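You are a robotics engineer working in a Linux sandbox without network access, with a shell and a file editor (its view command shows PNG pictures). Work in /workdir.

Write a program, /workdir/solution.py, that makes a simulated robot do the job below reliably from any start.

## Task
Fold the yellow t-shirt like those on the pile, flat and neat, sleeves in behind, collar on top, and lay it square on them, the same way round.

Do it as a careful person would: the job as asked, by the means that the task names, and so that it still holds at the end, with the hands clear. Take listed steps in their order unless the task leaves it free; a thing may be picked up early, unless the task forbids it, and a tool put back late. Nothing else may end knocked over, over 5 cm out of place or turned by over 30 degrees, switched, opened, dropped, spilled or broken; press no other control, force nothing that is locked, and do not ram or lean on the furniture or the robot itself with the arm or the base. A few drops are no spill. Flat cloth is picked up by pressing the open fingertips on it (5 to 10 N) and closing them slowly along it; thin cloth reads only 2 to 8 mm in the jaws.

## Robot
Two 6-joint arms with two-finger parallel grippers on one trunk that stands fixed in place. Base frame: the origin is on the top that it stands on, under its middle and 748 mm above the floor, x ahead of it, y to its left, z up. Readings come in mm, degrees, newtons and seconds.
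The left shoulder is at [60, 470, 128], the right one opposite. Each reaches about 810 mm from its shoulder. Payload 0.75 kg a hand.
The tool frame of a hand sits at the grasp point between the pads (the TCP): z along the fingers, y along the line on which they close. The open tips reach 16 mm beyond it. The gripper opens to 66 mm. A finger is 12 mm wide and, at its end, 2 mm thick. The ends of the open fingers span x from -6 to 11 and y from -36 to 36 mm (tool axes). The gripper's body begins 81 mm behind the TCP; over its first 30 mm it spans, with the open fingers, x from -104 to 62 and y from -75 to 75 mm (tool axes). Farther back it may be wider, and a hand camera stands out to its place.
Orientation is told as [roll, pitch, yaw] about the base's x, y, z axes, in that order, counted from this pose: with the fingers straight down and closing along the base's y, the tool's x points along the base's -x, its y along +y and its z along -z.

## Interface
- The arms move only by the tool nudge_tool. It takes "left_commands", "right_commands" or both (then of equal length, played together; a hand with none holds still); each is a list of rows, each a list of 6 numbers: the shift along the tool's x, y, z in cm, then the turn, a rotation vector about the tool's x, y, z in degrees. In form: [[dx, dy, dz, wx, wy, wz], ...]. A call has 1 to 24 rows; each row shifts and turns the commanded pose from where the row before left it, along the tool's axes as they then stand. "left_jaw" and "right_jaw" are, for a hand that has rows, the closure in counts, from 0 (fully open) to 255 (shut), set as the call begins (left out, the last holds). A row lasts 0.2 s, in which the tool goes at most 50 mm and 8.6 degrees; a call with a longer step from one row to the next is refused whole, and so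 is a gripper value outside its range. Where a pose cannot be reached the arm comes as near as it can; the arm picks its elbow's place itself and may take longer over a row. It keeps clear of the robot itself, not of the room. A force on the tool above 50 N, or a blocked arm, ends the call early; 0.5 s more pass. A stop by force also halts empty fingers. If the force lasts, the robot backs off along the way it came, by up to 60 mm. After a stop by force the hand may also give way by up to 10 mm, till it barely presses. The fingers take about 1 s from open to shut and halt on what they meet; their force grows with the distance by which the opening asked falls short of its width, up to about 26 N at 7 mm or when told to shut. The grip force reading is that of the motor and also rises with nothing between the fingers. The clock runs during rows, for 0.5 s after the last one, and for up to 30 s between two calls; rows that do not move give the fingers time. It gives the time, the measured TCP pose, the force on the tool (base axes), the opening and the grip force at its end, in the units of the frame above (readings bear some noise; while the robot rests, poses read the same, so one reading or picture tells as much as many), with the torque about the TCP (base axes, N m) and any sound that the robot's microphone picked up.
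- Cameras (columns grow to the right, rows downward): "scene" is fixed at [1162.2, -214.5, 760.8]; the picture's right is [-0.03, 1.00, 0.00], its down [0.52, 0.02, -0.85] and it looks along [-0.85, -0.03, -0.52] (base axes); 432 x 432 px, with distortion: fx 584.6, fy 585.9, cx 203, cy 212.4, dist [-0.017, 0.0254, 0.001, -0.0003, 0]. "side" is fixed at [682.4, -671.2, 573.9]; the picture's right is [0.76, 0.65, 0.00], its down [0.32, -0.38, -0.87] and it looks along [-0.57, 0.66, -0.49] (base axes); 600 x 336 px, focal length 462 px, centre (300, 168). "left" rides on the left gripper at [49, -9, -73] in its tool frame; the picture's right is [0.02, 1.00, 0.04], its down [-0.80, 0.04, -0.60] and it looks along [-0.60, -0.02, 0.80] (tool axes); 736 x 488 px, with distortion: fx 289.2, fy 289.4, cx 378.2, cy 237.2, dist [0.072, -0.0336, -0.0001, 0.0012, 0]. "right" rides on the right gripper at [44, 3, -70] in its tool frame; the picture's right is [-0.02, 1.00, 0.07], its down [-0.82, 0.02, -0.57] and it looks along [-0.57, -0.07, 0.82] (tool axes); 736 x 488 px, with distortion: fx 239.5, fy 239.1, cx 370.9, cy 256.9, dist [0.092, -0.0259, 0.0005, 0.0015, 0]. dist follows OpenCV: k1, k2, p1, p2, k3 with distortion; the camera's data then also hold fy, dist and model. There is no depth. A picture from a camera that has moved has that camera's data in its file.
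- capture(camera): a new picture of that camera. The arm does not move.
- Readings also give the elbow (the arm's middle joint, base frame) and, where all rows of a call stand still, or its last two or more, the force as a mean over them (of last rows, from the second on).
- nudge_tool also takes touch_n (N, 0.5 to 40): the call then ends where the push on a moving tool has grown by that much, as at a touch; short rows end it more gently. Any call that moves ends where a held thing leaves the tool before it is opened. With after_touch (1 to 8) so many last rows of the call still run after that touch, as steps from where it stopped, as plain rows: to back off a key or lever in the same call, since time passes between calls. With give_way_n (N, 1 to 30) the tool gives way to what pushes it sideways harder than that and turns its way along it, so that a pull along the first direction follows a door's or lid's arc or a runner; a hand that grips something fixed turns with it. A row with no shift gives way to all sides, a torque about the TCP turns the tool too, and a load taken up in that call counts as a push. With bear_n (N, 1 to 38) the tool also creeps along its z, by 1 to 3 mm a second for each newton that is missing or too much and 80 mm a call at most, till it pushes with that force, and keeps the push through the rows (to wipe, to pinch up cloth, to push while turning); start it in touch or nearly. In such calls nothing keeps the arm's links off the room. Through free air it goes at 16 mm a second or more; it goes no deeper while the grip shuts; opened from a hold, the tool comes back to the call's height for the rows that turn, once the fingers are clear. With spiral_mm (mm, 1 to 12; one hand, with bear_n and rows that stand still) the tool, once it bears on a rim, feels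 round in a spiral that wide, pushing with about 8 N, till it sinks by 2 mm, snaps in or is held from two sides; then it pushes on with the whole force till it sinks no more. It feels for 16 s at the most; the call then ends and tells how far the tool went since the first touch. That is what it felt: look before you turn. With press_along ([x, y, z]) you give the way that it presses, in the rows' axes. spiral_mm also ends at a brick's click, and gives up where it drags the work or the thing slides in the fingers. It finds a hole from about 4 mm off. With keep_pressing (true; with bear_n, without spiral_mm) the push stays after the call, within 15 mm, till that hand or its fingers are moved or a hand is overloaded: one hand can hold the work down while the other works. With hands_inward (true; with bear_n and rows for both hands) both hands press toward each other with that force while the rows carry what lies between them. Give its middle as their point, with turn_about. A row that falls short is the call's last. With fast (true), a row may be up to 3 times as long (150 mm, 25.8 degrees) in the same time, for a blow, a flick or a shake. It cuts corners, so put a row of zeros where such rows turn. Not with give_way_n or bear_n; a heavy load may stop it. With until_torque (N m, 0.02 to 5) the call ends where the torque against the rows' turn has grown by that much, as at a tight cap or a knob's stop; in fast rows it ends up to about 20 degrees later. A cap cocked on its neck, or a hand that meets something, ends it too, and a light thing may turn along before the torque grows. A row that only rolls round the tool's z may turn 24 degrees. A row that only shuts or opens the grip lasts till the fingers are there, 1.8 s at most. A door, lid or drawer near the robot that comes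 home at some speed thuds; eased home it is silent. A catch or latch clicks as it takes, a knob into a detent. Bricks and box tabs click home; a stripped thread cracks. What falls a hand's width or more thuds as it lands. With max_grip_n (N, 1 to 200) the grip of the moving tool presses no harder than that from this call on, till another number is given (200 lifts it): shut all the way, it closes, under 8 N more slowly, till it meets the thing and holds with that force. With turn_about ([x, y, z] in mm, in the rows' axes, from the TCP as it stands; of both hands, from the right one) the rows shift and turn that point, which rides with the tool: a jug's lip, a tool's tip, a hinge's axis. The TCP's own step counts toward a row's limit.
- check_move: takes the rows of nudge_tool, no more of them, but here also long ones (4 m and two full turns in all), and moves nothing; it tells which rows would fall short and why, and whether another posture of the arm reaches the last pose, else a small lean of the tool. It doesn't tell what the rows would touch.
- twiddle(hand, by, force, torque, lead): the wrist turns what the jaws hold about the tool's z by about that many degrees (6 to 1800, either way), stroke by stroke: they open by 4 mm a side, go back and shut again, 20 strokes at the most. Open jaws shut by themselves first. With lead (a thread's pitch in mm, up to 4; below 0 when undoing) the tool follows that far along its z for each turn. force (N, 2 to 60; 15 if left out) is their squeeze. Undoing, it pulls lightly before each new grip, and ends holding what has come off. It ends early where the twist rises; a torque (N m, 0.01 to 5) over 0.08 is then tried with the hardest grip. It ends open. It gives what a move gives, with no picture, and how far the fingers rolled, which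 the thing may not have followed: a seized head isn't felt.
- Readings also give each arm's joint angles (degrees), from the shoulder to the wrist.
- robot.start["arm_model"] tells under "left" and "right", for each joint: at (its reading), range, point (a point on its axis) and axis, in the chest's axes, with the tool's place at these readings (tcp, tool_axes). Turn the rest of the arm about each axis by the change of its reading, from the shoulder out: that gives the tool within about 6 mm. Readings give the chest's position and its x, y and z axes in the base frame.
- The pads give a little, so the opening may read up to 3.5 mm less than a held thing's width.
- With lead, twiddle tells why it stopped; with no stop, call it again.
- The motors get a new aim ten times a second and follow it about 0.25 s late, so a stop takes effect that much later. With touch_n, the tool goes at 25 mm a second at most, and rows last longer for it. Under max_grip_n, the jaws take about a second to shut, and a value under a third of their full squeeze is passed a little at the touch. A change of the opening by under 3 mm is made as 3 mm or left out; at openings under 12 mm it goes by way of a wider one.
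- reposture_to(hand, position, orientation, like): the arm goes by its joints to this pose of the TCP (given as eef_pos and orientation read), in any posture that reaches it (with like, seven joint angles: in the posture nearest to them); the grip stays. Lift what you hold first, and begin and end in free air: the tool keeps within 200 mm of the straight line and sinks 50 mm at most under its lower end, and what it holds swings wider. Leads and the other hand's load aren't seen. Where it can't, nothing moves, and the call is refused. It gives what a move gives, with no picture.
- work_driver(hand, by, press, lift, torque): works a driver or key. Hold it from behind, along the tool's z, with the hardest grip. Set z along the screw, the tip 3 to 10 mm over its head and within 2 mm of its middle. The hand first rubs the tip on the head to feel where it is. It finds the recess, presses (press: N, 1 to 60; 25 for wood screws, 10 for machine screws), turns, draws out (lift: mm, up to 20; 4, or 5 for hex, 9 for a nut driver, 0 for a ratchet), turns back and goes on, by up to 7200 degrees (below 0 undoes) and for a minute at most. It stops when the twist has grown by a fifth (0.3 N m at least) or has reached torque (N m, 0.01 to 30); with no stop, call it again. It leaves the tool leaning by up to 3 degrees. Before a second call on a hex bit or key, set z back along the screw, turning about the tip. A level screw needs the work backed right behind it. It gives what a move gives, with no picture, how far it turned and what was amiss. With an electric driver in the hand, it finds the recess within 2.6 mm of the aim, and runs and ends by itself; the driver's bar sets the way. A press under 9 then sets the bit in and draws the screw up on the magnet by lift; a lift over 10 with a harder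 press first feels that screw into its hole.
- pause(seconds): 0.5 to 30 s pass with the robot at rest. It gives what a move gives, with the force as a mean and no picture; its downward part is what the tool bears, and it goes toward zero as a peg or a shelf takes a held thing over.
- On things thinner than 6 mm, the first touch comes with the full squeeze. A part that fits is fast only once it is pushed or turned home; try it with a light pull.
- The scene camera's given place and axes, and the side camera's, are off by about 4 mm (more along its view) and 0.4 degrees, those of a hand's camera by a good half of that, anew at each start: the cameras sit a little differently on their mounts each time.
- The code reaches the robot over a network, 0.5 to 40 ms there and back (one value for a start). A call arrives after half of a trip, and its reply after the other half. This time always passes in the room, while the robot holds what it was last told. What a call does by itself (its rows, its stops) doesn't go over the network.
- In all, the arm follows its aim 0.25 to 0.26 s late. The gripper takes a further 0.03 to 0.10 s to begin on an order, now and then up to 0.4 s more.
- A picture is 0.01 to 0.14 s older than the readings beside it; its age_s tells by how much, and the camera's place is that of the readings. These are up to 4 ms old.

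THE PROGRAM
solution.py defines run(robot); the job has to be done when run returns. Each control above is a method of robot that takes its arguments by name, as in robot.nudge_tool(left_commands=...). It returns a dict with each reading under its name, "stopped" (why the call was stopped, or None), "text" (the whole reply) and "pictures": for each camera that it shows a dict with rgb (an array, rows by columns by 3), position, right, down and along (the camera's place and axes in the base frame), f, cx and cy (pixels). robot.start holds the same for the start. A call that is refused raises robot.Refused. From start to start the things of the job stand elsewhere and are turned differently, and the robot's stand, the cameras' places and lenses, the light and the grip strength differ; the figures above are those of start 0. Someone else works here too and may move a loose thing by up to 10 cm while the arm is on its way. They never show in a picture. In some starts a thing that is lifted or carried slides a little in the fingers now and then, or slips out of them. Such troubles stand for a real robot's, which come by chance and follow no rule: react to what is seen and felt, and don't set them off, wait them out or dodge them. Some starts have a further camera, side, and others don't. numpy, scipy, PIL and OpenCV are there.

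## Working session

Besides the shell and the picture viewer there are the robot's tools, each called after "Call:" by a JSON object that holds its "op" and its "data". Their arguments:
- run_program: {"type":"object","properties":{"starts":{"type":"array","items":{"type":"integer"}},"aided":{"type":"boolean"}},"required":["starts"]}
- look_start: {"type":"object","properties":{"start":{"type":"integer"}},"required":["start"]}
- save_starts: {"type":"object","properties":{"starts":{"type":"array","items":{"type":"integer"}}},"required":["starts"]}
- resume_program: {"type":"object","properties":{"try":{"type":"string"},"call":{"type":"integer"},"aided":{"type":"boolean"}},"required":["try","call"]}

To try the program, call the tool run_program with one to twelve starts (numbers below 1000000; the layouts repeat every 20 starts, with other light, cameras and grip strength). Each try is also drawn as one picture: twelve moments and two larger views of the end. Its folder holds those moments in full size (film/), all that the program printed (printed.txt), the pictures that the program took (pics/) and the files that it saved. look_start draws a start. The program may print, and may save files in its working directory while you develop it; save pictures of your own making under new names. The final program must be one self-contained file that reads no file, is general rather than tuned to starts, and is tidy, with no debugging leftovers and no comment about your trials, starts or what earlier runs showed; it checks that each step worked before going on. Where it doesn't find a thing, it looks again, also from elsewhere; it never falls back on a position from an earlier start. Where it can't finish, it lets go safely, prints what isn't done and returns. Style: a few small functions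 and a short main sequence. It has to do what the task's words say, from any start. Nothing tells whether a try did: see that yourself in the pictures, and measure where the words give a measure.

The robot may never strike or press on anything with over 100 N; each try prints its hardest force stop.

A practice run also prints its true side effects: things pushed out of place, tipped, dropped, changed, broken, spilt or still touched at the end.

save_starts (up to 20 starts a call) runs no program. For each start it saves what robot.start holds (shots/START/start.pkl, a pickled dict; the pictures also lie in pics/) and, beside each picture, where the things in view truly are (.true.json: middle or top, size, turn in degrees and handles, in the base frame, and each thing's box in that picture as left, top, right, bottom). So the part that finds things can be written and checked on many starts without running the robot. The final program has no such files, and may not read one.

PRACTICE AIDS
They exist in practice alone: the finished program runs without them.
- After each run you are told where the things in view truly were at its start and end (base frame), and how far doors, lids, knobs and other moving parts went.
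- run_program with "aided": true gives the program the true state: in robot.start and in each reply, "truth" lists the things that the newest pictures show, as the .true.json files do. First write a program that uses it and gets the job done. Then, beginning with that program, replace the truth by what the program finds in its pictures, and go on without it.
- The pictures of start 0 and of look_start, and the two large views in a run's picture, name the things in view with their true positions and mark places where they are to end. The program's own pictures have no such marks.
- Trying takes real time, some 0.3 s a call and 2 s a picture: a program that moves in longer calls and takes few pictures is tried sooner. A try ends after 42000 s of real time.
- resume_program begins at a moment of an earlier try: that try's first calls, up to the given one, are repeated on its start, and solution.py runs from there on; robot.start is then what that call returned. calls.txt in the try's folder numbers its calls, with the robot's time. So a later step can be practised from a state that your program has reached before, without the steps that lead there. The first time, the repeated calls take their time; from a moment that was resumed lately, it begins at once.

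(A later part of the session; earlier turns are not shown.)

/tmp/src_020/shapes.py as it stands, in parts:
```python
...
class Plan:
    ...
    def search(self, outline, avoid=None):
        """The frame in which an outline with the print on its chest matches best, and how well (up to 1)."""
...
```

View /workdir/view/b.png

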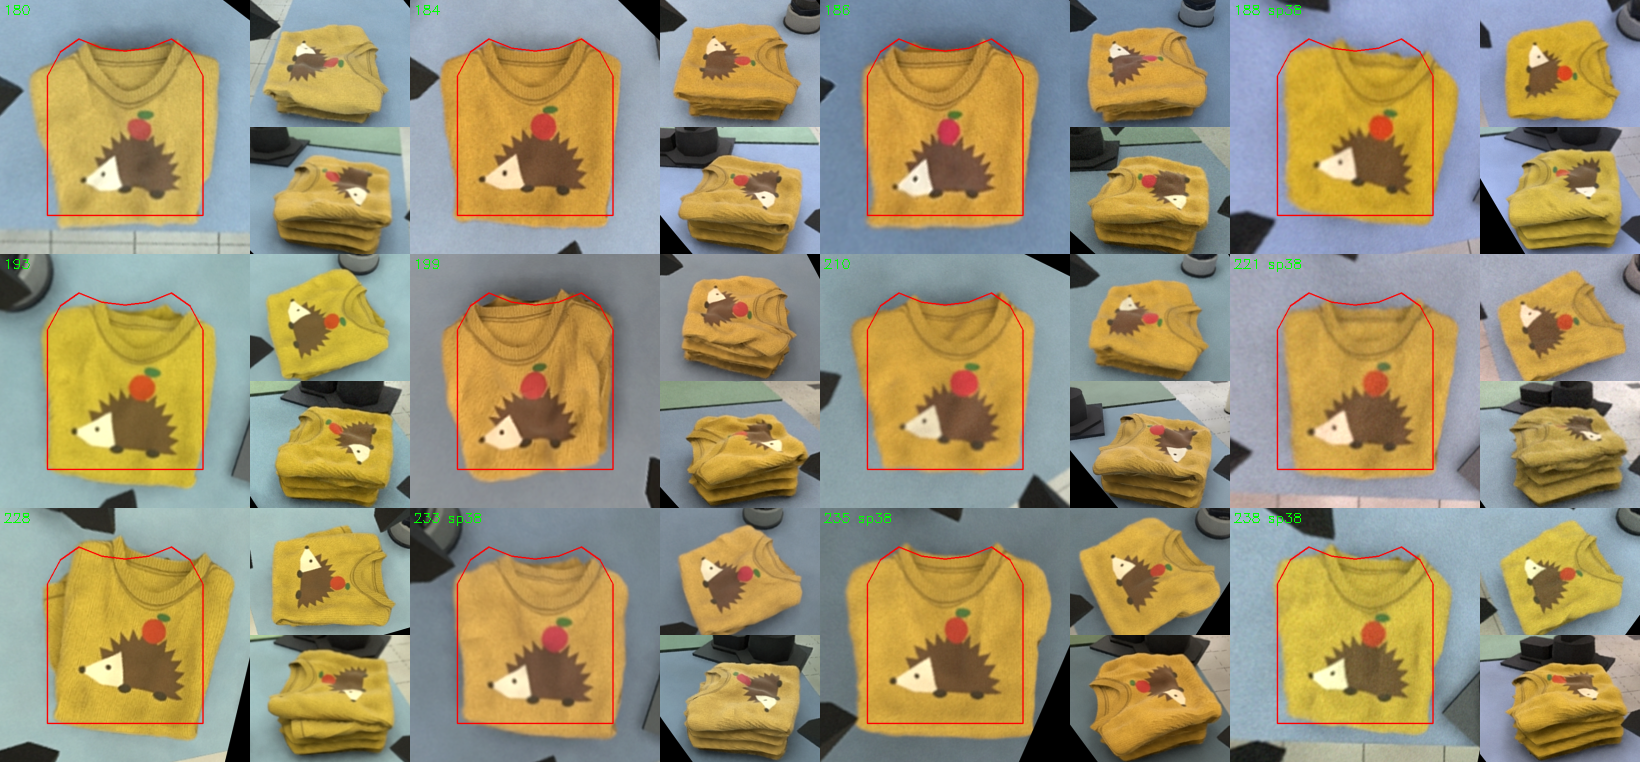

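```bash
cd /workdir && cat > tools/skew.py <<'EOF'
import sys,glob,re,numpy as np
def nums(s): return np.array(list(map(float,re.findall(r'-?\d+\.?\d*',s))))
def hands(l): return [(nums(a),nums(b)) for a,b in re.findall(r'[lr] \[([^\]]*)\] e \[([^\]]*)\]',l)]
rows=[]
for run in sys.argv[1:]:
  for d in glob.glob(f'/workdir/runs/{run}_*'):
    L=open(d+'/log.txt').read().split('\n'); E=[l for l in L if l.startswith('END')]
    if not E: continue
    n=int(d.split('start')[1]); it=[i for i,l in enumerate(L) if l.startswith('   T')][-2]; T=nums(L[it]); c=T[:15].reshape(5,3)
    (l,el),(r,er)=hands(L[it-1]); u=(r-l)/np.linalg.norm(r-l); H=(c-(l+r)/2)@u
    i0=max(i for i,x in enumerate(L) if x.startswith('close')); ip=min(i for i in range(i0,len(L)) if re.search(r'w \d\.\d',L[i]))
    (pl,epl),(pr,epr)=hands(L[ip]); pu=(pr-pl)*[1,1,0]; pu/=np.linalg.norm(pu); pw=np.cross(pu,[0,0,1])
    e=nums(E[-1]); ed=[x for x in L if x.startswith('edges')][-1]; lean=nums([x for x in L if x.startswith('landing')][-1])[1]
    rows.append((n%20,f"{run}_{n} lean {lean:4.0f} gap {np.linalg.norm(r-l):3.0f} | hang neck {H[4]:4.0f} hem {H[:2].mean():4.0f} dz {er[2]-el[2]:3.0f} du {(er+el)@u/2:3.0f} | pinch dalong {(epr-epl)@pw:3.0f} du {(epr+epl)@pu/2:3.0f} | end neck {e[18]:3.0f},{e[19]:4.0f} hem {(e[11]+e[13])/2:4.0f} {ed[8:]}"))
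for k,r in sorted(rows): print(k,r)
EOF
python3 tools/skew.py 016 019 020; grep -E '^(pile|place)' runs/020_start221/log.txt;  awk '/^place/{f=1} f{print} /^edges 2/{exit}' runs/020_start221/log.txt | grep -E 'leans|close|w [0-9]\.[0-9]|w 2[56]' | cut -c1-170
```

```text
0 020_180 lean   15 gap  97 | hang neck   -4 hem   -2 dz  -1 du  -0 | pinch dalong  -8 du   6 | end neck  84,  -7 hem   -0 (264,-2) [85.5 83.5 85.5] [82.5 83.5 84.5]
1 016_161 lean  -22 gap 101 | hang neck   -8 hem    6 dz  -5 du  -0 | pinch dalong  -6 du   4 | end neck  88, -23 hem  -10 (259,1) [73.5 86.5 83.5] [79.5 85.5 94.5]
1 019_181 lean  -22 gap  82 | hang neck    2 hem  -11 dz  -5 du  -1 | pinch dalong  -6 du   4 | end neck  79, -13 hem  -29 (261,-1) [82.5 79.5 84.5] [82.5 79.5 82.5]
1 019_201 lean  -22 gap  78 | hang neck   -3 hem    8 dz   0 du  -1 | pinch dalong  -4 du   3 | end neck  87, -20 hem  -10 (259,1) [78.5 76.5 83.5] [76.5 76.5 84.5]
1 020_221 lean  -22 gap  87 | hang neck  -12 hem   -4 dz  -4 du  -2 | pinch dalong  -6 du   4 | end neck  87, -11 hem   -3 (263,-0) [79.5 77.5 81.5] [84.5 77.5 82.5]
2 016_162 lean   45 gap  97 | hang neck  -25 hem    2 dz  -3 du   1 | pinch dalong  -9 du   3 | end neck  95, -16 hem    7 (261,-6) [80.5 85.5 88.5] [82.5 81.5 88.5]
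2 019_182 lean   45 gap  96 | hang neck  -10 hem    2 dz  -3 du   1 | pinch dalong  -5 du   5 | end neck  91,  -4 hem    9 (263,-2) [81.5 83.5 85.5] [79.5 81.5 81.5]
3 016_163 lean  -30 gap  85 | hang neck   -3 hem    1 dz -12 du   1 | pinch dalong  -2 du   6 | end neck 100,  -2 hem   -1 (266,1) [80.5 78.5 85.5] [80.5 80.5 86.5]
4 020_184 lean   45 gap  90 | hang neck    1 hem   14 dz  -4 du   0 | pinch dalong  -2 du   4 | end neck  85,   1 hem    9 (260,-1) [84.5 82.5 83.5] [83.5 83.5 84.5]
5 016_165 lean  -60 gap 108 | hang neck  -13 hem   11 dz  -5 du  -3 | pinch dalong  -6 du   3 | end neck  92,  -7 hem    8 (261,-2) [86.5 87.5 89.5] [83.5 88.5 83.5]
6 020_186 lean   45 gap  99 | hang neck    1 hem  -10 dz  -5 du  -0 | pinch dalong  -2 du   7 | end neck  83,   6 hem  -14 (262,-1) [84.5 86.5 84.5] [84.5 83.5 86.5]
8 016_168 lean    8 gap  57 | hang neck  -57 hem  -22 dz -14 du  -1 | pinch dalong  -9 du   3 | end neck  98, -46 hem  -22 (261,5) [76.5 79.5 75.5] [78.5 64.5 76.5]
8 019_188 lean    8 gap  53 | hang neck  -28 hem    3 dz   1 du  -2 | pinch dalong  -9 du   3 | end neck  95, -15 hem    1 (255,1) [79.5 71.5 73.5] [79.5 70.5 72.5]
8 019_208 lean    8 gap  54 | hang neck  -17 hem  -16 dz  -5 du  -1 | pinch dalong -10 du   3 | end neck  90,  -9 hem  -13 (263,-1) [71.5 68.5 71.5] [76.5 75.5 71.5]
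8 020_188 lean    8 gap  90 | hang neck  -38 hem  -15 dz  -5 du  -1 | pinch dalong -11 du   3 | end neck  87, -33 hem  -17 (261,-6) [79.5 79.5 83.5] [78.5 79.5 82.5]
8 020_228 lean    8 gap  84 | hang neck  -40 hem   -9 dz  -7 du   0 | pinch dalong -10 du   5 | end neck  90, -38 hem   -4 (264,-4) [84.5 80.5 79.5] [85.5 79.5 77.5]
10 016_170 lean   45 gap 107 | hang neck  -30 hem  -15 dz -22 du   0 | pinch dalong -10 du   3 | end neck  92,  -8 hem   -3 (263,3) [79.5 83.5 96.5] [73.5 85.5 86.5]
10 019_190 lean   45 gap  56 | hang neck  -40 hem  -20 dz -18 du  -1 | pinch dalong  -4 du   2 | end neck  92, -20 hem  -11 (262,-5) [79.5 74.5 77.5] [67.5 65.5 73.5]
10 020_210 lean   45 gap  88 | hang neck  -31 hem    6 dz -21 du  -3 | pinch dalong -10 du   5 | end neck  87, -15 hem   16 (264,-6) [78.5 78.5 92.5] [77.5 79.5 81.5]
11 016_171 lean   30 gap  87 | hang neck   -4 hem   -8 dz  -5 du  -2 | pinch dalong  -5 du   3 | end neck 103,  -6 hem  -19 (264,3) [78.5 80.5 86.5] [79.5 80.5 83.5]
12 016_172 lean  -45 gap  89 | hang neck   -7 hem   -7 dz  -6 du  -0 | pinch dalong  -8 du   4 | end neck  91,   5 hem   -4 (264,4) [82.5 81.5 87.5] [80.5 80.5 84.5]
13 016_173 lean   45 gap  98 | hang neck   -3 hem  -28 dz  -5 du   2 | pinch dalong  -7 du   7 | end neck  91, -10 hem  -34 (254,4) [59.5 87.5 82.5] [77.5 80.5 87.5]
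13 019_193 lean   38 gap  70 | hang neck  -11 hem   -8 dz -10 du  -0 | pinch dalong  -6 du   4 | end neck  79, -11 hem   -4 (261,3) [78.5 74.5 78.5] [79.5 75.5 79.5]
13 019_213 lean   45 gap  70 | hang neck  -44 hem  -24 dz  -9 du   0 | pinch dalong  -7 du   3 | end neck  86, -23 hem  -28 (264,2) [75.5 78.5 79.5] [77.5 73.5 80.5]
13 020_193 lean   45 gap  89 | hang neck  -16 hem   -3 dz -10 du   2 | pinch dalong  -5 du   5 | end neck  74, -23 hem   -0 (264,1) [91.5 81.5 83.5] [84.5 81.5 82.5]
13 020_233 lean   45 gap  96 | hang neck   -8 hem   -2 dz -10 du   0 | pinch dalong  -3 du   5 | end neck  74, -17 hem   -2 (261,-1) [84.5 81.5 83.5] [89.5 80.5 84.5]
15 016_175 lean  -15 gap  96 | hang neck  -23 hem  -24 dz -11 du  -0 | pinch dalong  -5 du   5 | end neck  97, -15 hem  -26 (259,-2) [64.5 84.5 80.5] [71.5 82.5 93.5]
15 019_195 lean  -15 gap  89 | hang neck  -18 hem  -20 dz  -6 du  -2 | pinch dalong  -5 du   2 | end neck  95, -10 hem  -20 (263,3) [87.5 83.5 82.5] [82.5 81.5 85.5]
15 019_215 lean  -15 gap  98 | hang neck   -9 hem  -12 dz  -5 du  -1 | pinch dalong  -6 du   5 | end neck  90,  -5 hem  -14 (263,-3) [85.5 84.5 86.5] [83.5 81.5 85.5]
15 020_235 lean  -15 gap 132 | hang neck  -11 hem   11 dz  -4 du  -2 | pinch dalong -11 du   4 | end neck  91,  -6 hem    6 (264,-1) [84.5 89.5 94.5] [99.5 94.5 93.5]
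18 016_178 lean  -30 gap  69 | hang neck  -26 hem  -12 dz -11 du   1 | pinch dalong -10 du   3 | end neck  96, -25 hem  -12 (261,2) [55.5 78.5 80.5] [73.5 70.5 78.5]
18 019_198 lean  -30 gap  72 | hang neck   -4 hem   -7 dz  -6 du   1 | pinch dalong -10 du   4 | end neck  91, -24 hem   -4 (263,4) [79.5 77.5 78.5] [78.5 72.5 78.5]
18 019_218 lean  -30 gap  76 | hang neck    0 hem   -5 dz -14 du  -0 | pinch dalong  -2 du   4 | end neck  83, -15 hem  -10 (258,-3) [82.5 79.5 79.5] [84.5 75.5 77.5]
18 020_238 lean  -30 gap  95 | hang neck  -36 hem   -7 dz  -5 du  -2 | pinch dalong -10 du   2 | end neck  86, -22 hem   -7 (257,-2) [82.5 81.5 81.5] [85.5 81.5 83.5]
19 016_179 lean  -60 gap 109 | hang neck    5 hem   -1 dz   3 du  -0 | pinch dalong  -9 du   5 | end neck  87,   9 hem    7 (263,1) [81.5 82.5 90.5] [77.5 83.5 83.5]
19 020_199 lean  -52 gap  91 | hang neck   -6 hem   -3 dz  -6 du   1 | pinch dalong  -7 du   3 | end neck  84,  18 hem   12 (261,-1) [80.5 78.5 81.5] [79.5 73.5  nan]
pile [(388,403) -137.4] (165,197) 0.69 46.6 81.8 208.0
place (303,-150) -105.0 119.1
pile [(388,403) -137.4] (165,198) 0.76 46.6 81.2 207.5
left leans [[0 -30 -7] [0 -30 -22] [0 -30 -45] [0 -30 -37] [0 -30 -37] [7 -15 -45] [7 -15 -45] [0 -15 -22] [0 -22 -7] [0 -15 0] [0 7 -7]] strain 0.00
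right leans [[0 -15 7] [0 -15 -7] [0 -15 -30] [0 -7 -15] [0 -7 0] [0 -7 0] [0 -7 0] [0 -7 7] [0 -7 15] [0 -7 37] [0 -7 37]] strain 0.00
close look 0.00 {left:[(165,-190) 70.5 -30.0] right:[(409,19) 220.5 -7.5]}
[178] t118.4 l [ 165 -190  -16] e [ 2 -2 11] 1 Fz 8.5 w 2.8 | r [409  19 -18] e [ 2  5 13] 1 Fz 13.7 w 6.0 | 
[235] t123.7 l [119 -41 308] e [  4  -2 -10] 1 Fz 2.6 w 2.8 | r [ 402 -209  308] e [ 3  5 -6] 1 Fz 3.0 w 3.2 | 
[299] t129.1 l [236  51 140] e [-2  2  2] 0 Fz -0.8 w 2.8 | r [ 151 -267  140] e [1 0 3] 1 Fz 1.4 w 3.2 | 
[330] t132.1 l [426   0   4] e [-3 -1 -6] 1 Fz 2.7 w 2.8 | r [ 341 -318    4] e [0 1 3] 0 Fz 1.2 w 3.2 | 
[346] t133.6 l [426   0  23] e [ -1   4 -14] 1 Fz -1.9 w 25.6 | r [ 341 -318    9] e [-1  0 -2] 0 Fz -0.7 w 26.4 | 
[356] t135.2 l [419  17  73] e [-1  1  0] 0 Fz 0.8 w 25.6 | r [ 363 -319   76] e [-3  1 -8] 1 Fz -2.3 w 26.4 | 
left leans [[0 0 0] [0 0 0] [0 0 22] [0 0 22] [0 0 30]] strain 0.00
right leans [[0 0 0] [0 0 0] [0 0 0] [0 0 -22] [0 0 -37]] strain 0.00
close look 0.02 {left:[(284,28) -106.2 0.00] right:[(196,-275) 73.8 0.00]}
[484] t173.7 l [284  28 -20] e [-2 -5 13] 2 Fz 12.2 w 5.6 | r [ 196 -275  -11] e [3 3 6] 1 Fz 12.1 w 7.2 | 
[546] t178.8 l [290  28   6] e [ 2  2 -5] 1 Fz -0.8 w 3.6 | r [ 200 -278    6] e [2 0 5] 0 Fz 0.9 w 3.2 | 
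[561] t180.3 l [290  28  19] e [  1   6 -12] 1 Fz -2.4 w 25.6 | r [ 200 -278    9] e [ 2 -1  1] 0 Fz -1.4 w 26.4 | 
[571] t181.8 l [273  33  90] e [  0   5 -11] 1 Fz -3.3 w 25.6 | r [ 180 -272   77] e [ 2 -3 -2] 1 Fz -2.8 w 26.4 | 
```

```bash
cd /workdir && cat src/task.py
```

```text
# ---------------------------------------------------------------- the work place

PLATES = np.array([165 - 365j, -170 - 365j, -170 - 575j, 165 - 575j])
SPREAD, ONE_SIDE_IN, STRIP = range(3)


class Shirt(NamedTuple):
    plan: Plan
    frame: Frame
    stage: int


class Grip(NamedTuple):
    spot: complex
    yaw: float
    tilt: float

    def heel(self):
        """How far the corner of a tilted fingertip reaches below its middle."""
        return 8.5 * abs(spin(self.tilt).imag)


class Bench:
    """The arms and what they have found out about the table and the pile."""

    def __init__(self, robot):
        self.robot, self.arms = robot, Arms(robot, self.floor)
        self.table, self.pile_top, self.pile = 0.0, 60.0, None
        self.half_width = self.pile_end = self.pile_print = self.known_table = self.shirt_spot = None

    def floor(self, spots):
        if self.pile is None:
            return self.pile_top + 60
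        local = self.pile.local(spots) - 300
        outside = np.maximum(abs(local.real) - 100, abs(local.imag) - 90)
        return np.interp(outside, [15, 45], [self.pile_top + 5, self.table])

    def picture(self, hand):
        picture = self.robot.capture(camera=hand)["pictures"][hand]
        return dbg_view(View(hand, picture, *self.arms.reading(hand)), picture) #DBG
        return View(hand, picture, *self.arms.reading(hand))

    def look(self, hand, spot, height, shots):
        """Views of a spot, one for each (offset of the camera, wrist angle, distance)."""
        views = []
        for shot in shots:
            self.arms.travel({hand: viewpoint(hand, xyz(spot, height), self.floor, *shot)})
            views.append(self.picture(hand))
        return views

    def plan(self, views, height):
        return Plan(views, self.arms.errors, height)

    def survey(self):
        """Find the shirt and the pile, and calibrate the arms on the shirt's outline."""
        views = []
        for x, y in ((300, 200), (450, 100), (200, 330), (450, 350)):
            for hand, side in zip(HANDS, (1, -1)):
                views += self.look(hand, x + 1j * side * y, 0, [(0, -90 * side, 520), (0, 90 * side, 520)])
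            shirt, shirt_score = self.plan(views, 0).search(SHIRT)
            pile, pile_score = self.plan(views, 45).search(FOLDED, avoid=shirt.at(SHIRT))
            dbg('coarse', shirt, shirt_score, pile, pile_score) #DBG
            if min(shirt_score, pile_score) > 0.4:
                break
        else:
            raise Setback("the shirt and the pile were not both found")
        for hand, side in (("right", -1), ("left", 1)):
            views += self.look(hand, shirt.at(220), 0, [(150 + 100j * side, 110 * side, 470), (-80j * side, 35 * side, 380),
                                                        (-170, -35 * side, 500), (230j * side, -110 * side, 450)])
        self.arms.errors, height, misfit = calibrate(
            views, lambda spots: (beyond(shirt.at(SHIRT), spots) < 45) & (beyond(pile.at(FOLDED), spots) > 40))
        dbg('calib', self.arms.errors, height, misfit) #DBG
        if not misfit < 2:
            raise Setback("the views of the shirt do not agree")
        self.table, self.pile, self.shirt_spot = height - 3, pile, shirt.at(220)
        self.known_table = np.r_[shirt.at(SHIRT), pile.at(FOLDED), PLATES]
        self.measure_pile()

    def find_print(self, views, frame):
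        """The middle of a shirt's print, and the height at which the views agree on it."""
        heights = self.table + np.arange(15.0, 160)
        patch = frame.at(np.dot([1, 1j], combinations(np.arange(222, 360, 3), np.arange(-69, 70, 3))))
        labels = sum(view.labels(self.arms.errors, xyz(patch, heights[:, None])) for view in views)
        best = (labels ** 2).sum(1).argmax()
        return np.average(patch, weights=(labels[best] < 0) + 1e-9), heights[best]

    def pile_views(self):
        return self.look("left", self.pile.at(300), self.pile_top, [(120j, -45, 400), (0, 0, 400), (-120j, 45, 400)])

    def measure_pile(self):
        """The place, height and size of the pile's top shirt; its print gives the height in stereo."""
        for _ in range(3):
            middle, views = self.pile.at(300), self.pile_views()
            pile, score = self.plan(views, self.pile_top - 6).search(FOLDED, avoid=self.shirt_spot + 130 * spin(np.arange(0, 360, 45)))
            if score < 0.5:
                continue
            self.pile_print, self.pile_top = self.find_print(views, pile)
            plan = self.plan(views, self.pile_top - 6)
            self.pile = plan.fit(pile, *border(FOLDED))
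            points, normals = border(FOLDED)
            gaps = plan.edge(self.pile, points, normals, 20)
            self.half_width = 84 + np.nanmean(gaps[abs(normals.imag) > 0.99])
            self.pile_end = 207 - np.nanmedian(gaps[normals.real < -0.99])
            dbg_plan('pile', plan, self.pile, FOLDED, self.pile.at(303), score, self.pile_top, self.half_width, self.pile_end) #DBG
            if abs(self.pile.at(300) - middle) < 60 and np.isfinite(self.half_width + self.pile_end):
                return
        raise Setback("the pile was not found")

    def find_shirt(self, stages):
        """The shirt on the table and the one of these stages that it is in."""
        views = []
        for hand, wrists in (("right", (-90, 90)), ("right", (45, -45)), ("left", (-60, 60))):
            views += self.look(hand, self.shirt_spot, self.table, [(0, wrist, 520) for wrist in wrists])
            plan = self.plan(views, self.table + 7)
            found = [(*plan.search(self.outline(stage), avoid=self.pile.at(FOLDED)), stage) for stage in stages]
            frame, score, stage = max(found, key=lambda match: match[1])
            points, normals = border(self.outline(stage))
            if stage == ONE_SIDE_IN:
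                frame = plan.fit(frame, points[points.imag < 70], normals[points.imag < 70])
            seen = np.mean(plan.cloth(frame.at(points)) != 0)
            dbg_edges(plan, frame, stage) #DBG
            dbg_plan('shirt', plan, frame, self.outline(stage), stage, seen, np.round([100 * f[1] for f in found])) #DBG
            if score > 0.5:
                self.shirt_spot = frame.at(220)
                if seen > 0.98 or hand == "left":
                    return Shirt(plan, frame, stage)
        raise Setback("the shirt does not lie spread out on the table")

    def outline(self, stage):
        return trimmed(*[self.half_width] * stage)

    def crowding(self, spots):
        """By how much outlines overlap the pile or the robot's feet, or leave the known part of the table."""
        over = [30 - beyond(self.pile.at(FOLDED), spots), 70 - abs(spots), -0.5 * beyond(PLATES, spots),
                0.5 * (beyond(self.known_table, spots) - 35)]
        return np.maximum(over, 0).max(-1).sum(0)

    def best_grip(self, hand, spot, ridge, turn=0.0, other=None):
        """Cost and grip of the easiest pinch along a ridge from which the hand can still turn by that much."""
        twist, flip, tilt = combinations(np.arange(-30, 31, 10), (0, 180), np.arange(-30, 46, 7.5))
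        yaw = np.asarray(ridge)[..., None] + twist + flip
        tip, axes = xyz(np.asarray(spot)[..., None], self.table + 5), attitude(yaw, tilt)
        wrist = inverse(hand, tip, axes)[0][..., 5]
        cost = (sum(20 * strain(hand, tip + [0, 0, rise], axes, self.floor, other) for rise in (0, 45))
                + 5 * np.maximum(abs(wrist - turn) - 150, 0) + 0.1 * abs(wrist - turn / 2) + abs(tilt) + twist ** 2 / 12)
        best = cost.argmin(-1)
        return cost.min(-1), Grip(spot, ridge + (twist + flip)[best], tilt[best])

    def line_grips(self, spots, turn=0.0):
        """Grips for both hands along the line through their spots, with room between the arms."""
        ridge = np.angle(spots["right"] - spots["left"], deg=True)
        right = self.best_grip("right", spots["right"], ridge, turn)[1]
        balls, radii = arm_balls("right", xyz(right.spot, self.table + 25), attitude(right.yaw, right.tilt))
        dbg('cost', self.best_grip("left", spots["left"], ridge, turn, (balls, radii + 10))[0]) #DBG
        return {"left": self.best_grip("left", spots["left"], ridge, turn, (balls, radii + 10))[1], "right": right}

    def approach(self, plan, grips):
        """Bring the hands over their spots and make sure that the shirt still lies as in the plan."""
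        self.arms.travel({hand: (xyz(grip.spot, self.table + 55), attitude(grip.yaw, grip.tilt)) for hand, grip in grips.items()})
        self.arms.sent.update({hand: self.arms.reading(hand) for hand in grips if self.arms.lag(hand) > 18})
        patch = np.dot([1, 1j], combinations(np.arange(-140, 141, 5), np.arange(-140, 141, 5)))
        spots = np.concatenate([grip.spot + patch for grip in grips.values()])
        expected = np.fix(1.01 * plan.cloth(spots + 18 * spin(np.arange(0, 360, 45))[:, None]).mean(0))
        agreement = self.plan([self.picture(hand) for hand in grips], self.table + 10).cloth(spots) * expected
        agreement = agreement[(agreement != 0) & (beyond(self.pile.at(FOLDED), spots) > 40)]
        dbg('close look', np.mean(agreement < 0), grips) #DBG
        if (agreement < 0).sum() > 0.2 * len(agreement):
            raise Setback("the shirt is no longer where it was seen")

    def press(self, grips, opening, forces):
        """Lower the fingertips till they press on the cloth with these forces."""
        arms, forces = self.arms, dict(zip(HANDS, forces))
        give = {hand: softness(hand, grip.spot) for hand, grip in grips.items()}
        arms.follow({hand: [(xyz(grip.spot, self.table + (3 if forces[hand] else 7) + grip.heel() - forces[hand] * give[hand]),
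                             attitude(grip.yaw, grip.tilt))] for hand, grip in grips.items()}, 10, opening)
        for _ in range(4):
            lack = {hand: forces[hand] - arms.readings[hand + "_force"][2] for hand in grips if forces[hand]}
            if all(-6 < value < 2.5 for value in lack.values()):
                break
            arms.follow({hand: [arms.aim(hand, -np.clip(lack[hand] * give[hand], -6, 7))] for hand in lack})

    def pinch(self, plan, grips, opening, thickness):
        """Press the open fingertips on the cloth and close them along it; again and harder where they take too little."""
        self.approach(plan, grips)
        for force in (V['fo'], V['fo'] + 3, V['fo'] + 5):
            self.arms.set_fingers(grips, opening)
            self.press(grips, opening, (force, force))
            self.arms.set_fingers(grips, 0)
            grips = {hand: grip for hand, grip in grips.items() if self.arms.width(hand) < thickness}
            if not grips:
                return
            opening = min(opening + 6, 66)
        if min(map(self.arms.width, grips)) < 1:
            raise Setback("a pinch took no cloth")

    def paths(self, grips, keys, spread=1.0, curl=0.0, firmness=1.0):
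        """Poses of both hands for keys of (spot between them, turn, height, lean, the lean's weight).

        With a positive lean the fingers point to the left of the line from the right hand to the left.
        """
        left, right = grips["left"].spot, grips["right"].spot
        keys = np.array([((left + right) / 2, 0, self.table + 4, 0, 0.1), *keys], complex)
        steps = [np.linspace(a, b, 2 + int(np.linalg.norm((b - a)[:3] * [1, 3, 1]) / 45))[1:] for a, b in zip(keys, keys[1:])]
        middle, *rest = np.concatenate([keys[:1], *steps]).T
        turn, height, lean, weight = np.real(rest)
        paths, others, begun = {}, [None] * len(turn), np.minimum(np.arange(len(turn)) / 3, 1)
        for hand, grip in grips.items():
            tips = xyz(middle + (grip.spot - middle[0]) * spin(turn) * (1 + (spread - 1) * begun), height)
            way = np.sign((spin(grip.yaw) / (left - right)).real)
            wishes = [(0, grip.tilt + curl * share, way * value) for value, share in zip(lean, begun)]
            weights = [(50, 50, 50)] + [(4 * firmness, 1.5 * firmness, value) for value in weight[1:]]
            paths[hand] = list(zip(tips, lean_along(hand, tips, grip.yaw + turn, wishes, weights, self.floor, others)))
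            others = [arm_balls(hand, *pose) for pose in paths[hand]]
        return {hand: path[1:] for hand, path in paths.items()}

    def carry(self, paths, step=32):
        self.arms.follow(paths, step)
        dbg_snap(self) #DBG
        if min(map(self.arms.width, paths)) < 1:
            raise Setback("the cloth slipped out of a hand")

    def release(self, opening=26, distance=35):
        """Open the fingers, draw them back and lift them."""
        arms = self.arms
        rises = {hand: 2 + 20 * softness(hand, complex(*arms.aim(hand)[0][:2])) ** 2 for hand in HANDS}
        arms.follow({hand: [arms.aim(hand, rise)] for hand, rise in rises.items()}, max(rises.values()) / 4, opening)
        poses = {hand: arms.aim(hand) for hand in HANDS}
        arms.follow({hand: [(tip - distance * axes[:, 2] + [0, 0, rise], axes) for rise in (rises[hand], 40)]
                     for hand, (tip, axes) in poses.items()}, 20)

    def let_go(self):
        """Lower what the hands still hold as far as is safe, and release it."""
        if min(map(self.arms.width, HANDS)) < 12:
            paths = {}
            for hand in HANDS:
                tip, axes = self.arms.aim(hand)
                tips = tip - np.linspace(0, 1, 12)[:, None] * [0, 0, max(0, tip[2] - self.floor(complex(*tip[:2])) - 30)]
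                paths[hand] = [(tips[np.argmin(30 * strain(hand, tips, axes, self.floor) + tips[:, 2])], axes)]
            self.arms.follow(paths, 25)
            self.release()


# ---------------------------------------------------------------- the folds

def fold_line(shirt, across):
    """The spots for the left hand (at the hem) and the right (at the shoulder) on a line along the shirt."""
    spots = {}
    for hand, end, way in (("left", 1j * across * (1 - V['tp'] / 100), -1), ("right", 372 + 1j * across * (1 + V['tp'] / 100), 1)):
        frame = shirt.plan.fit_near(shirt.frame, SHIRT, end - 26 * way - 26j) if shirt.stage == SPREAD else shirt.frame
        gaps = shirt.plan.edge(frame, end + 1j * np.arange(-8, 9, 4), way, 110)
        if np.isnan(gaps).all():
            raise Setback("the end of a fold line was not seen")
        spots[hand] = frame.at(end + way * (np.nanmedian(gaps) - 26))
    dbg('line', [shirt.frame.local(spot) for spot in spots.values()]) #DBG
    return spots


def turned_over(shirt):
    """A part of the left side that lies turned over: a frame on its crease that points to where it belongs, and its depth."""
    cells = np.arange(0, 400, 4)[:, None] + 1j * np.arange(0, 240, 4)
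    whole, mark = (cv2.fillPoly(np.zeros(cells.shape), [np.int32(xyz(corners)[:, 1::-1] / 4)], 1) for corners in (SHIRT, PRINT))
    whole, cloth = ndimage.binary_erosion(whole, iterations=2), shirt.plan.cloth(shirt.frame.at(cells)) >= 0
    parts, count = ndimage.label(whole & ~cloth & ~ndimage.binary_dilation(mark, iterations=3))
    part = max((parts == label for label in range(1, count + 2)), key=np.sum)
    crease, missing = cells[ndimage.binary_dilation(part) & whole & cloth], cells[part]
    dbg('missing', len(missing), len(crease)) #DBG
    if not 10 < len(crease) < len(missing) / 7:
        return None
    way = 1j * np.sqrt(((crease - crease.mean()) ** 2).sum())
    way *= np.sign(((missing.mean() - crease.mean()) / way).real) / abs(way)
    local = (missing - crease.mean()) / way
    foot = crease.mean() + 1j * way * np.average(local.imag, weights=local.real ** 2)
    dbg('flap', foot, np.angle(way, deg=True), local.real.max()) #DBG
    if local.real.max() < 55:
        return None
    return Frame(shirt.frame.at(foot), shirt.frame.angle + np.angle(way, deg=True)), local.real.max() + 10


def stroke_open(bench, shirt, crease, depth, clearance):
    """Hold the shirt down with one hand and brush the turned-over part outward with the other."""
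    spots = {"right": crease.at(np.array([-depth - 100])), "left": crease.at(np.linspace(-depth - 5, 0.4 * depth, 5))}
    yaw, tilt = combinations(np.arange(0, 360, 15), np.arange(-37.5, 46, 7.5))
    axes, grips, other = attitude(yaw, tilt), {}, None
    for hand, way in (("right", 1), ("left", -1)):
        tips = xyz(spots[hand], bench.table + np.array([[8], [55], [90]])).reshape(-1, 1, 3)
        best = np.argmin(strain(hand, tips, axes, bench.floor, other).sum(0) + 5 * (tilt < 0)
                         + 20 * np.linalg.norm(axes[..., 2] - attitude(crease.angle, 30 * way)[:, 2], axis=1))
        dbg(hand, strain(hand, tips, axes[best], bench.floor, other).ravel()) #DBG
        grips[hand], other = Grip(spots[hand][0], yaw[best], tilt[best]), arm_balls(hand, tips[0, 0], axes[best])
    bench.approach(shirt.plan, grips)
    bench.press(grips, 16, (0, 8))
    tips = xyz(spots["left"], bench.table + clearance + grips["left"].heel() + np.array([0, 0, 1, 8, 20]))
    bench.arms.follow({"left": [(tip, axes[best]) for tip in tips]}, 14)
    dbg_snap(bench) #DBG
    bench.release()


def folding_place(bench):
    """Where to lay the shirt with its first side tucked in, so that the arms can do all the folds."""
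    x, y, angle = combinations(np.arange(195, 376, 18), np.arange(-240, -59, 18), np.arange(-135, -82, 7.5))
    frames = Frame(x + 1j * y - MIDDLE * spin(angle), angle)
    cost = 10 * bench.crowding(frames.at(border(bench.outline(ONE_SIDE_IN))[0][::3, None]).T)
    for hand, along, way in (("left", 26, -1), ("right", 351, 1)):
        cost += bench.best_grip(hand, frames.at(along - 90j), angle)[0]
        for edge in (1, -1):
            tips = xyz(frames.at(along + 80j * edge), bench.table + 15)
            cost += 0.7 * np.min([strain(hand, tips, attitude(angle + flip, 0, roll * edge), bench.floor)
                                  for flip, roll in ((0, -40), (180, 40))], 0)
        cost += 20 * strain(hand, xyz(frames.at(MIDDLE + 12 + 50j * way), bench.table + np.array([[5], [60]])),
                            attitude(angle - 90 * way, 42), bench.floor).max(0)
    dbg('place', frames.at(MIDDLE)[cost.argmin()], frames.angle[cost.argmin()], cost.min()) #DBG
    return Frame(frames.origin[cost.argmin()], angle[cost.argmin()])


def tuck_left_side(bench, shirt):
    """Lift the shirt by a line along its left side, turn it and lay it down on the part beyond the line."""
    across = bench.half_width + V['s1']
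    spots, goal = fold_line(shirt, across), folding_place(bench)
    line, start = spots["right"] - spots["left"], sum(spots.values()) / 2
    angle = np.angle(line, deg=True)
    turn = wrap(goal.angle - angle + 90) - 90
    grips = bench.line_grips(spots, turn)
    keys = [(start - 1j * spin(angle) * back, share * turn, bench.table + height, 0, 0.1)
            for back, share, height in ((18, 0, 80), (78, 0.15, 300))]
    keys += [(goal.at(188 + 1j * (across - back)), turn, bench.table + height, lean, weight)
             for back, height, lean, weight in ((255, across + 258, 0, 0.1), (310, across + 222, 0, 0.1), (205, 150, 10, 0.1),
                                                (65, 25, 40, 0.3), (8, 14, 45, 1))]
    paths = bench.paths(grips, keys, spread=max(1, 315 / abs(line)) + V['spr'] / 320, firmness=V['fm'])
    bench.pinch(shirt.plan, grips, 54, 2.7)
    bench.carry(paths, 35)
    bench.release()


def tuck_right_side(bench, shirt):
    """Raise the right side by its fold line till the sleeve hangs free, and lay it back on the sleeve."""
    spots = fold_line(shirt, -bench.half_width - V['s2'])
    angle = np.angle(spots["right"] - spots["left"], deg=True)
    grips = bench.line_grips(spots)
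    keys = [(sum(spots.values()) / 2 + 1j * spin(angle) * back, 0, bench.table + height, -lean, weight)
            for back, height, lean, weight in ((18, 50, 0, 0.1), (140, 170, 0, 0.1), (95, 115, 10, 0.1),
                                               (30, 35, 40, 0.3), (5, 16, 45, 2))]
    paths = bench.paths(grips, keys, spread=1 + V['sp2'] / 320)
    bench.pinch(shirt.plan, grips, V['op2'], 2.7)
    bench.carry(paths, 30)
    bench.release()


def landing(bench, half):
    """The fingers' tilt and lean and their place behind the pile's far edge, as good as the right arm's reach allows.

    The more the fingers point forward, the farther the fold falls ahead of them when they open.
    The last figure tells how much nearer to its edge of the strip the right hand has to take hold.
    """
    tilt, lean, short, outward = combinations((37.5, 45), np.arange(-60, 46, 7.5), np.arange(0, 19, 3), np.arange(0, V['ex'] + 1, 3))
    end = np.interp(lean, (-60, 45), (32, 12)) + short * (0.5 + 1j)
    tips = xyz(bench.pile.at(bench.pile_end + end + 1j * (half + outward)), bench.pile_top + 31)
    best = np.argmin(30 * strain("right", tips, attitude(bench.pile.angle - 90, tilt + V['curl'], lean), bench.floor)
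                     + 3 * tilt - lean + 15 * short + V['ec'] * outward)
    dbg('landing', tilt[best], lean[best], end[best], outward[best]) #DBG
    return tilt[best], lean[best], end[best], outward[best]


def fold_onto_pile(bench, shirt):
    """Peel the strip off the table by its middle and lay it on the pile with the lower half underneath."""
    plan, frame = shirt.plan, shirt.frame
    along = np.arange(150.0, 351, 10)
    left, right = (np.nanmedian(plan.edge(frame, along + 1j * side * bench.half_width, 1j * side, 40)) for side in (1, -1))
    neck = np.nanmedian(plan.edge(frame, NECK + 1j * np.arange(-20, 21, 5), 1, 40))
    dbg('strip', left, right, neck) #DBG
    if not np.isfinite(left + right + neck):
        raise Setback("the edges of the folded sides were not seen")
    half = max(38, 84 - V['inset'] + 1.7 * (bench.half_width + (left + right) / 2 - 84))
    tilt, lean, end, outward = landing(bench, half)
    middle = bench.pile_end - V['a'] - min(lean, 0) / 6 + neck + 0.5j * (left - right + outward)
    grips = {hand: Grip(frame.at(middle + 1j * way * (half + outward / 2)), frame.angle - 90 * way, tilt)
             for hand, way in zip(HANDS, (-1, 1))}
    turn, top, early = wrap(bench.pile.angle - frame.angle), bench.pile_top, min(0, lean / 3)
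    keys = [(frame.at(middle + ahead), 0, bench.table + height, ahead / 3, 0.1) for ahead, height in ((18, 50), (90, 160), (81, 230))]
    keys += [(frame.at(middle - 50), 0.15 * turn, top + 220, 0, 0.3)]
    keys += [(bench.pile.at(bench.pile_end + back + 1j * (end.imag + outward / 2 + 3)), turn, top + height, early + share * (lean - early), weight)
             for back, height, share, weight in ((V['b0'] + 5, 210, 0, 0.3), (V['b0'], 168, 0, 0.3), (V['b1'], 112, 0.3, 0.3),
                                                 (42 + end.real / 2, 58, 0.8, 0.5), (end.real, 31, 1, 3))]
    paths = bench.paths(grips, keys, 1 + V['sp3'] / 2 / half, V['curl'], 4)
    bench.pinch(plan, grips, V['op3'], 5.4)
    bench.carry({hand: path[:-5] for hand, path in paths.items()}) #DBG
    paths = {hand: path[-5:] for hand, path in paths.items()} #DBG
    bench.carry(paths)
    bench.release(V['ro'], 55)


def pat_flat(bench):
    """Press the air out of the shirt on the pile with the open fingertips."""
    along, across, height = combinations((335, 280, 228), (-20, 20), (60, V['ph'], V['ph'], 60))
    tips = xyz(bench.pile.at(along + 1j * across), bench.pile_top + height)
    axes = min((attitude(bench.pile.angle + flip) for flip in (0, 180)), key=lambda axes: strain("left", tips, axes, bench.floor).sum())
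    bench.arms.travel({"left": (tips[0], axes)})
    bench.arms.follow({"left": [(tip, axes) for tip in tips]}, 14)


def fold_shirt(bench):
    """Look at the shirt and do the step that its state calls for, till it lies on the pile."""
    stages, strokes = {SPREAD}, 0
    for _ in range(10):
        try:
            bench.let_go()
            shirt = bench.find_shirt(stages)
            if shirt.stage >= V['stop']: raise bench.robot.Refused('stop') #DBG
            flap = shirt.stage == SPREAD and strokes < 3 and turned_over(shirt)
            if flap:
                strokes += 1
                stroke_open(bench, shirt, *flap, clearance=9 - 2 * strokes)
            elif shirt.stage == SPREAD:
                stages.add(ONE_SIDE_IN)
                tuck_left_side(bench, shirt)
            elif shirt.stage == ONE_SIDE_IN:
                stages.add(STRIP)
                tuck_right_side(bench, shirt)
            else:
                bench.measure_pile()
                return fold_onto_pile(bench, shirt)
        except Setback as setback:
            print("Setback:", setback)
            dbg('SETBACK', setback) #DBG
    raise Setback("the shirt is not folded onto the pile")


def check_pile(bench):
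    """Make sure that the shirt lies square on the pile."""
    views = bench.pile_views()
    spot, height = bench.find_print(views, bench.pile)
    points, normals = border(FOLDED)
    gaps = bench.plan(views, (bench.pile_top + height) / 2).edge(bench.pile, points, normals, 60)
    dbg('print', bench.pile.local(spot) - bench.pile.local(bench.pile_print), height - bench.pile_top, np.nanmin(gaps), np.nanmax(gaps)) #DBG
    dbg('gaps', *np.nan_to_num(gaps, nan=99).astype(int)) #DBG


def run(robot):
    bench = Bench(robot)
    dbg_start(bench) #DBG
    try:
        bench.survey()
        fold_shirt(bench)
        bench.look("left", bench.pile.at(300), bench.pile_top, [(0, 0, 400)]); dbg_truth(bench) #DBG
        pat_flat(bench)
        check_pile(bench)
        dbg_truth(bench) #DBG
        dbg_end(bench) #DBG
    except (Setback, robot.Refused) as setback:
        print("Not done:", setback)
    try:
        bench.let_go()
        bench.arms.travel({})
    except (Setback, robot.Refused) as setback:
        print("The hands are not parked:", setback)
```

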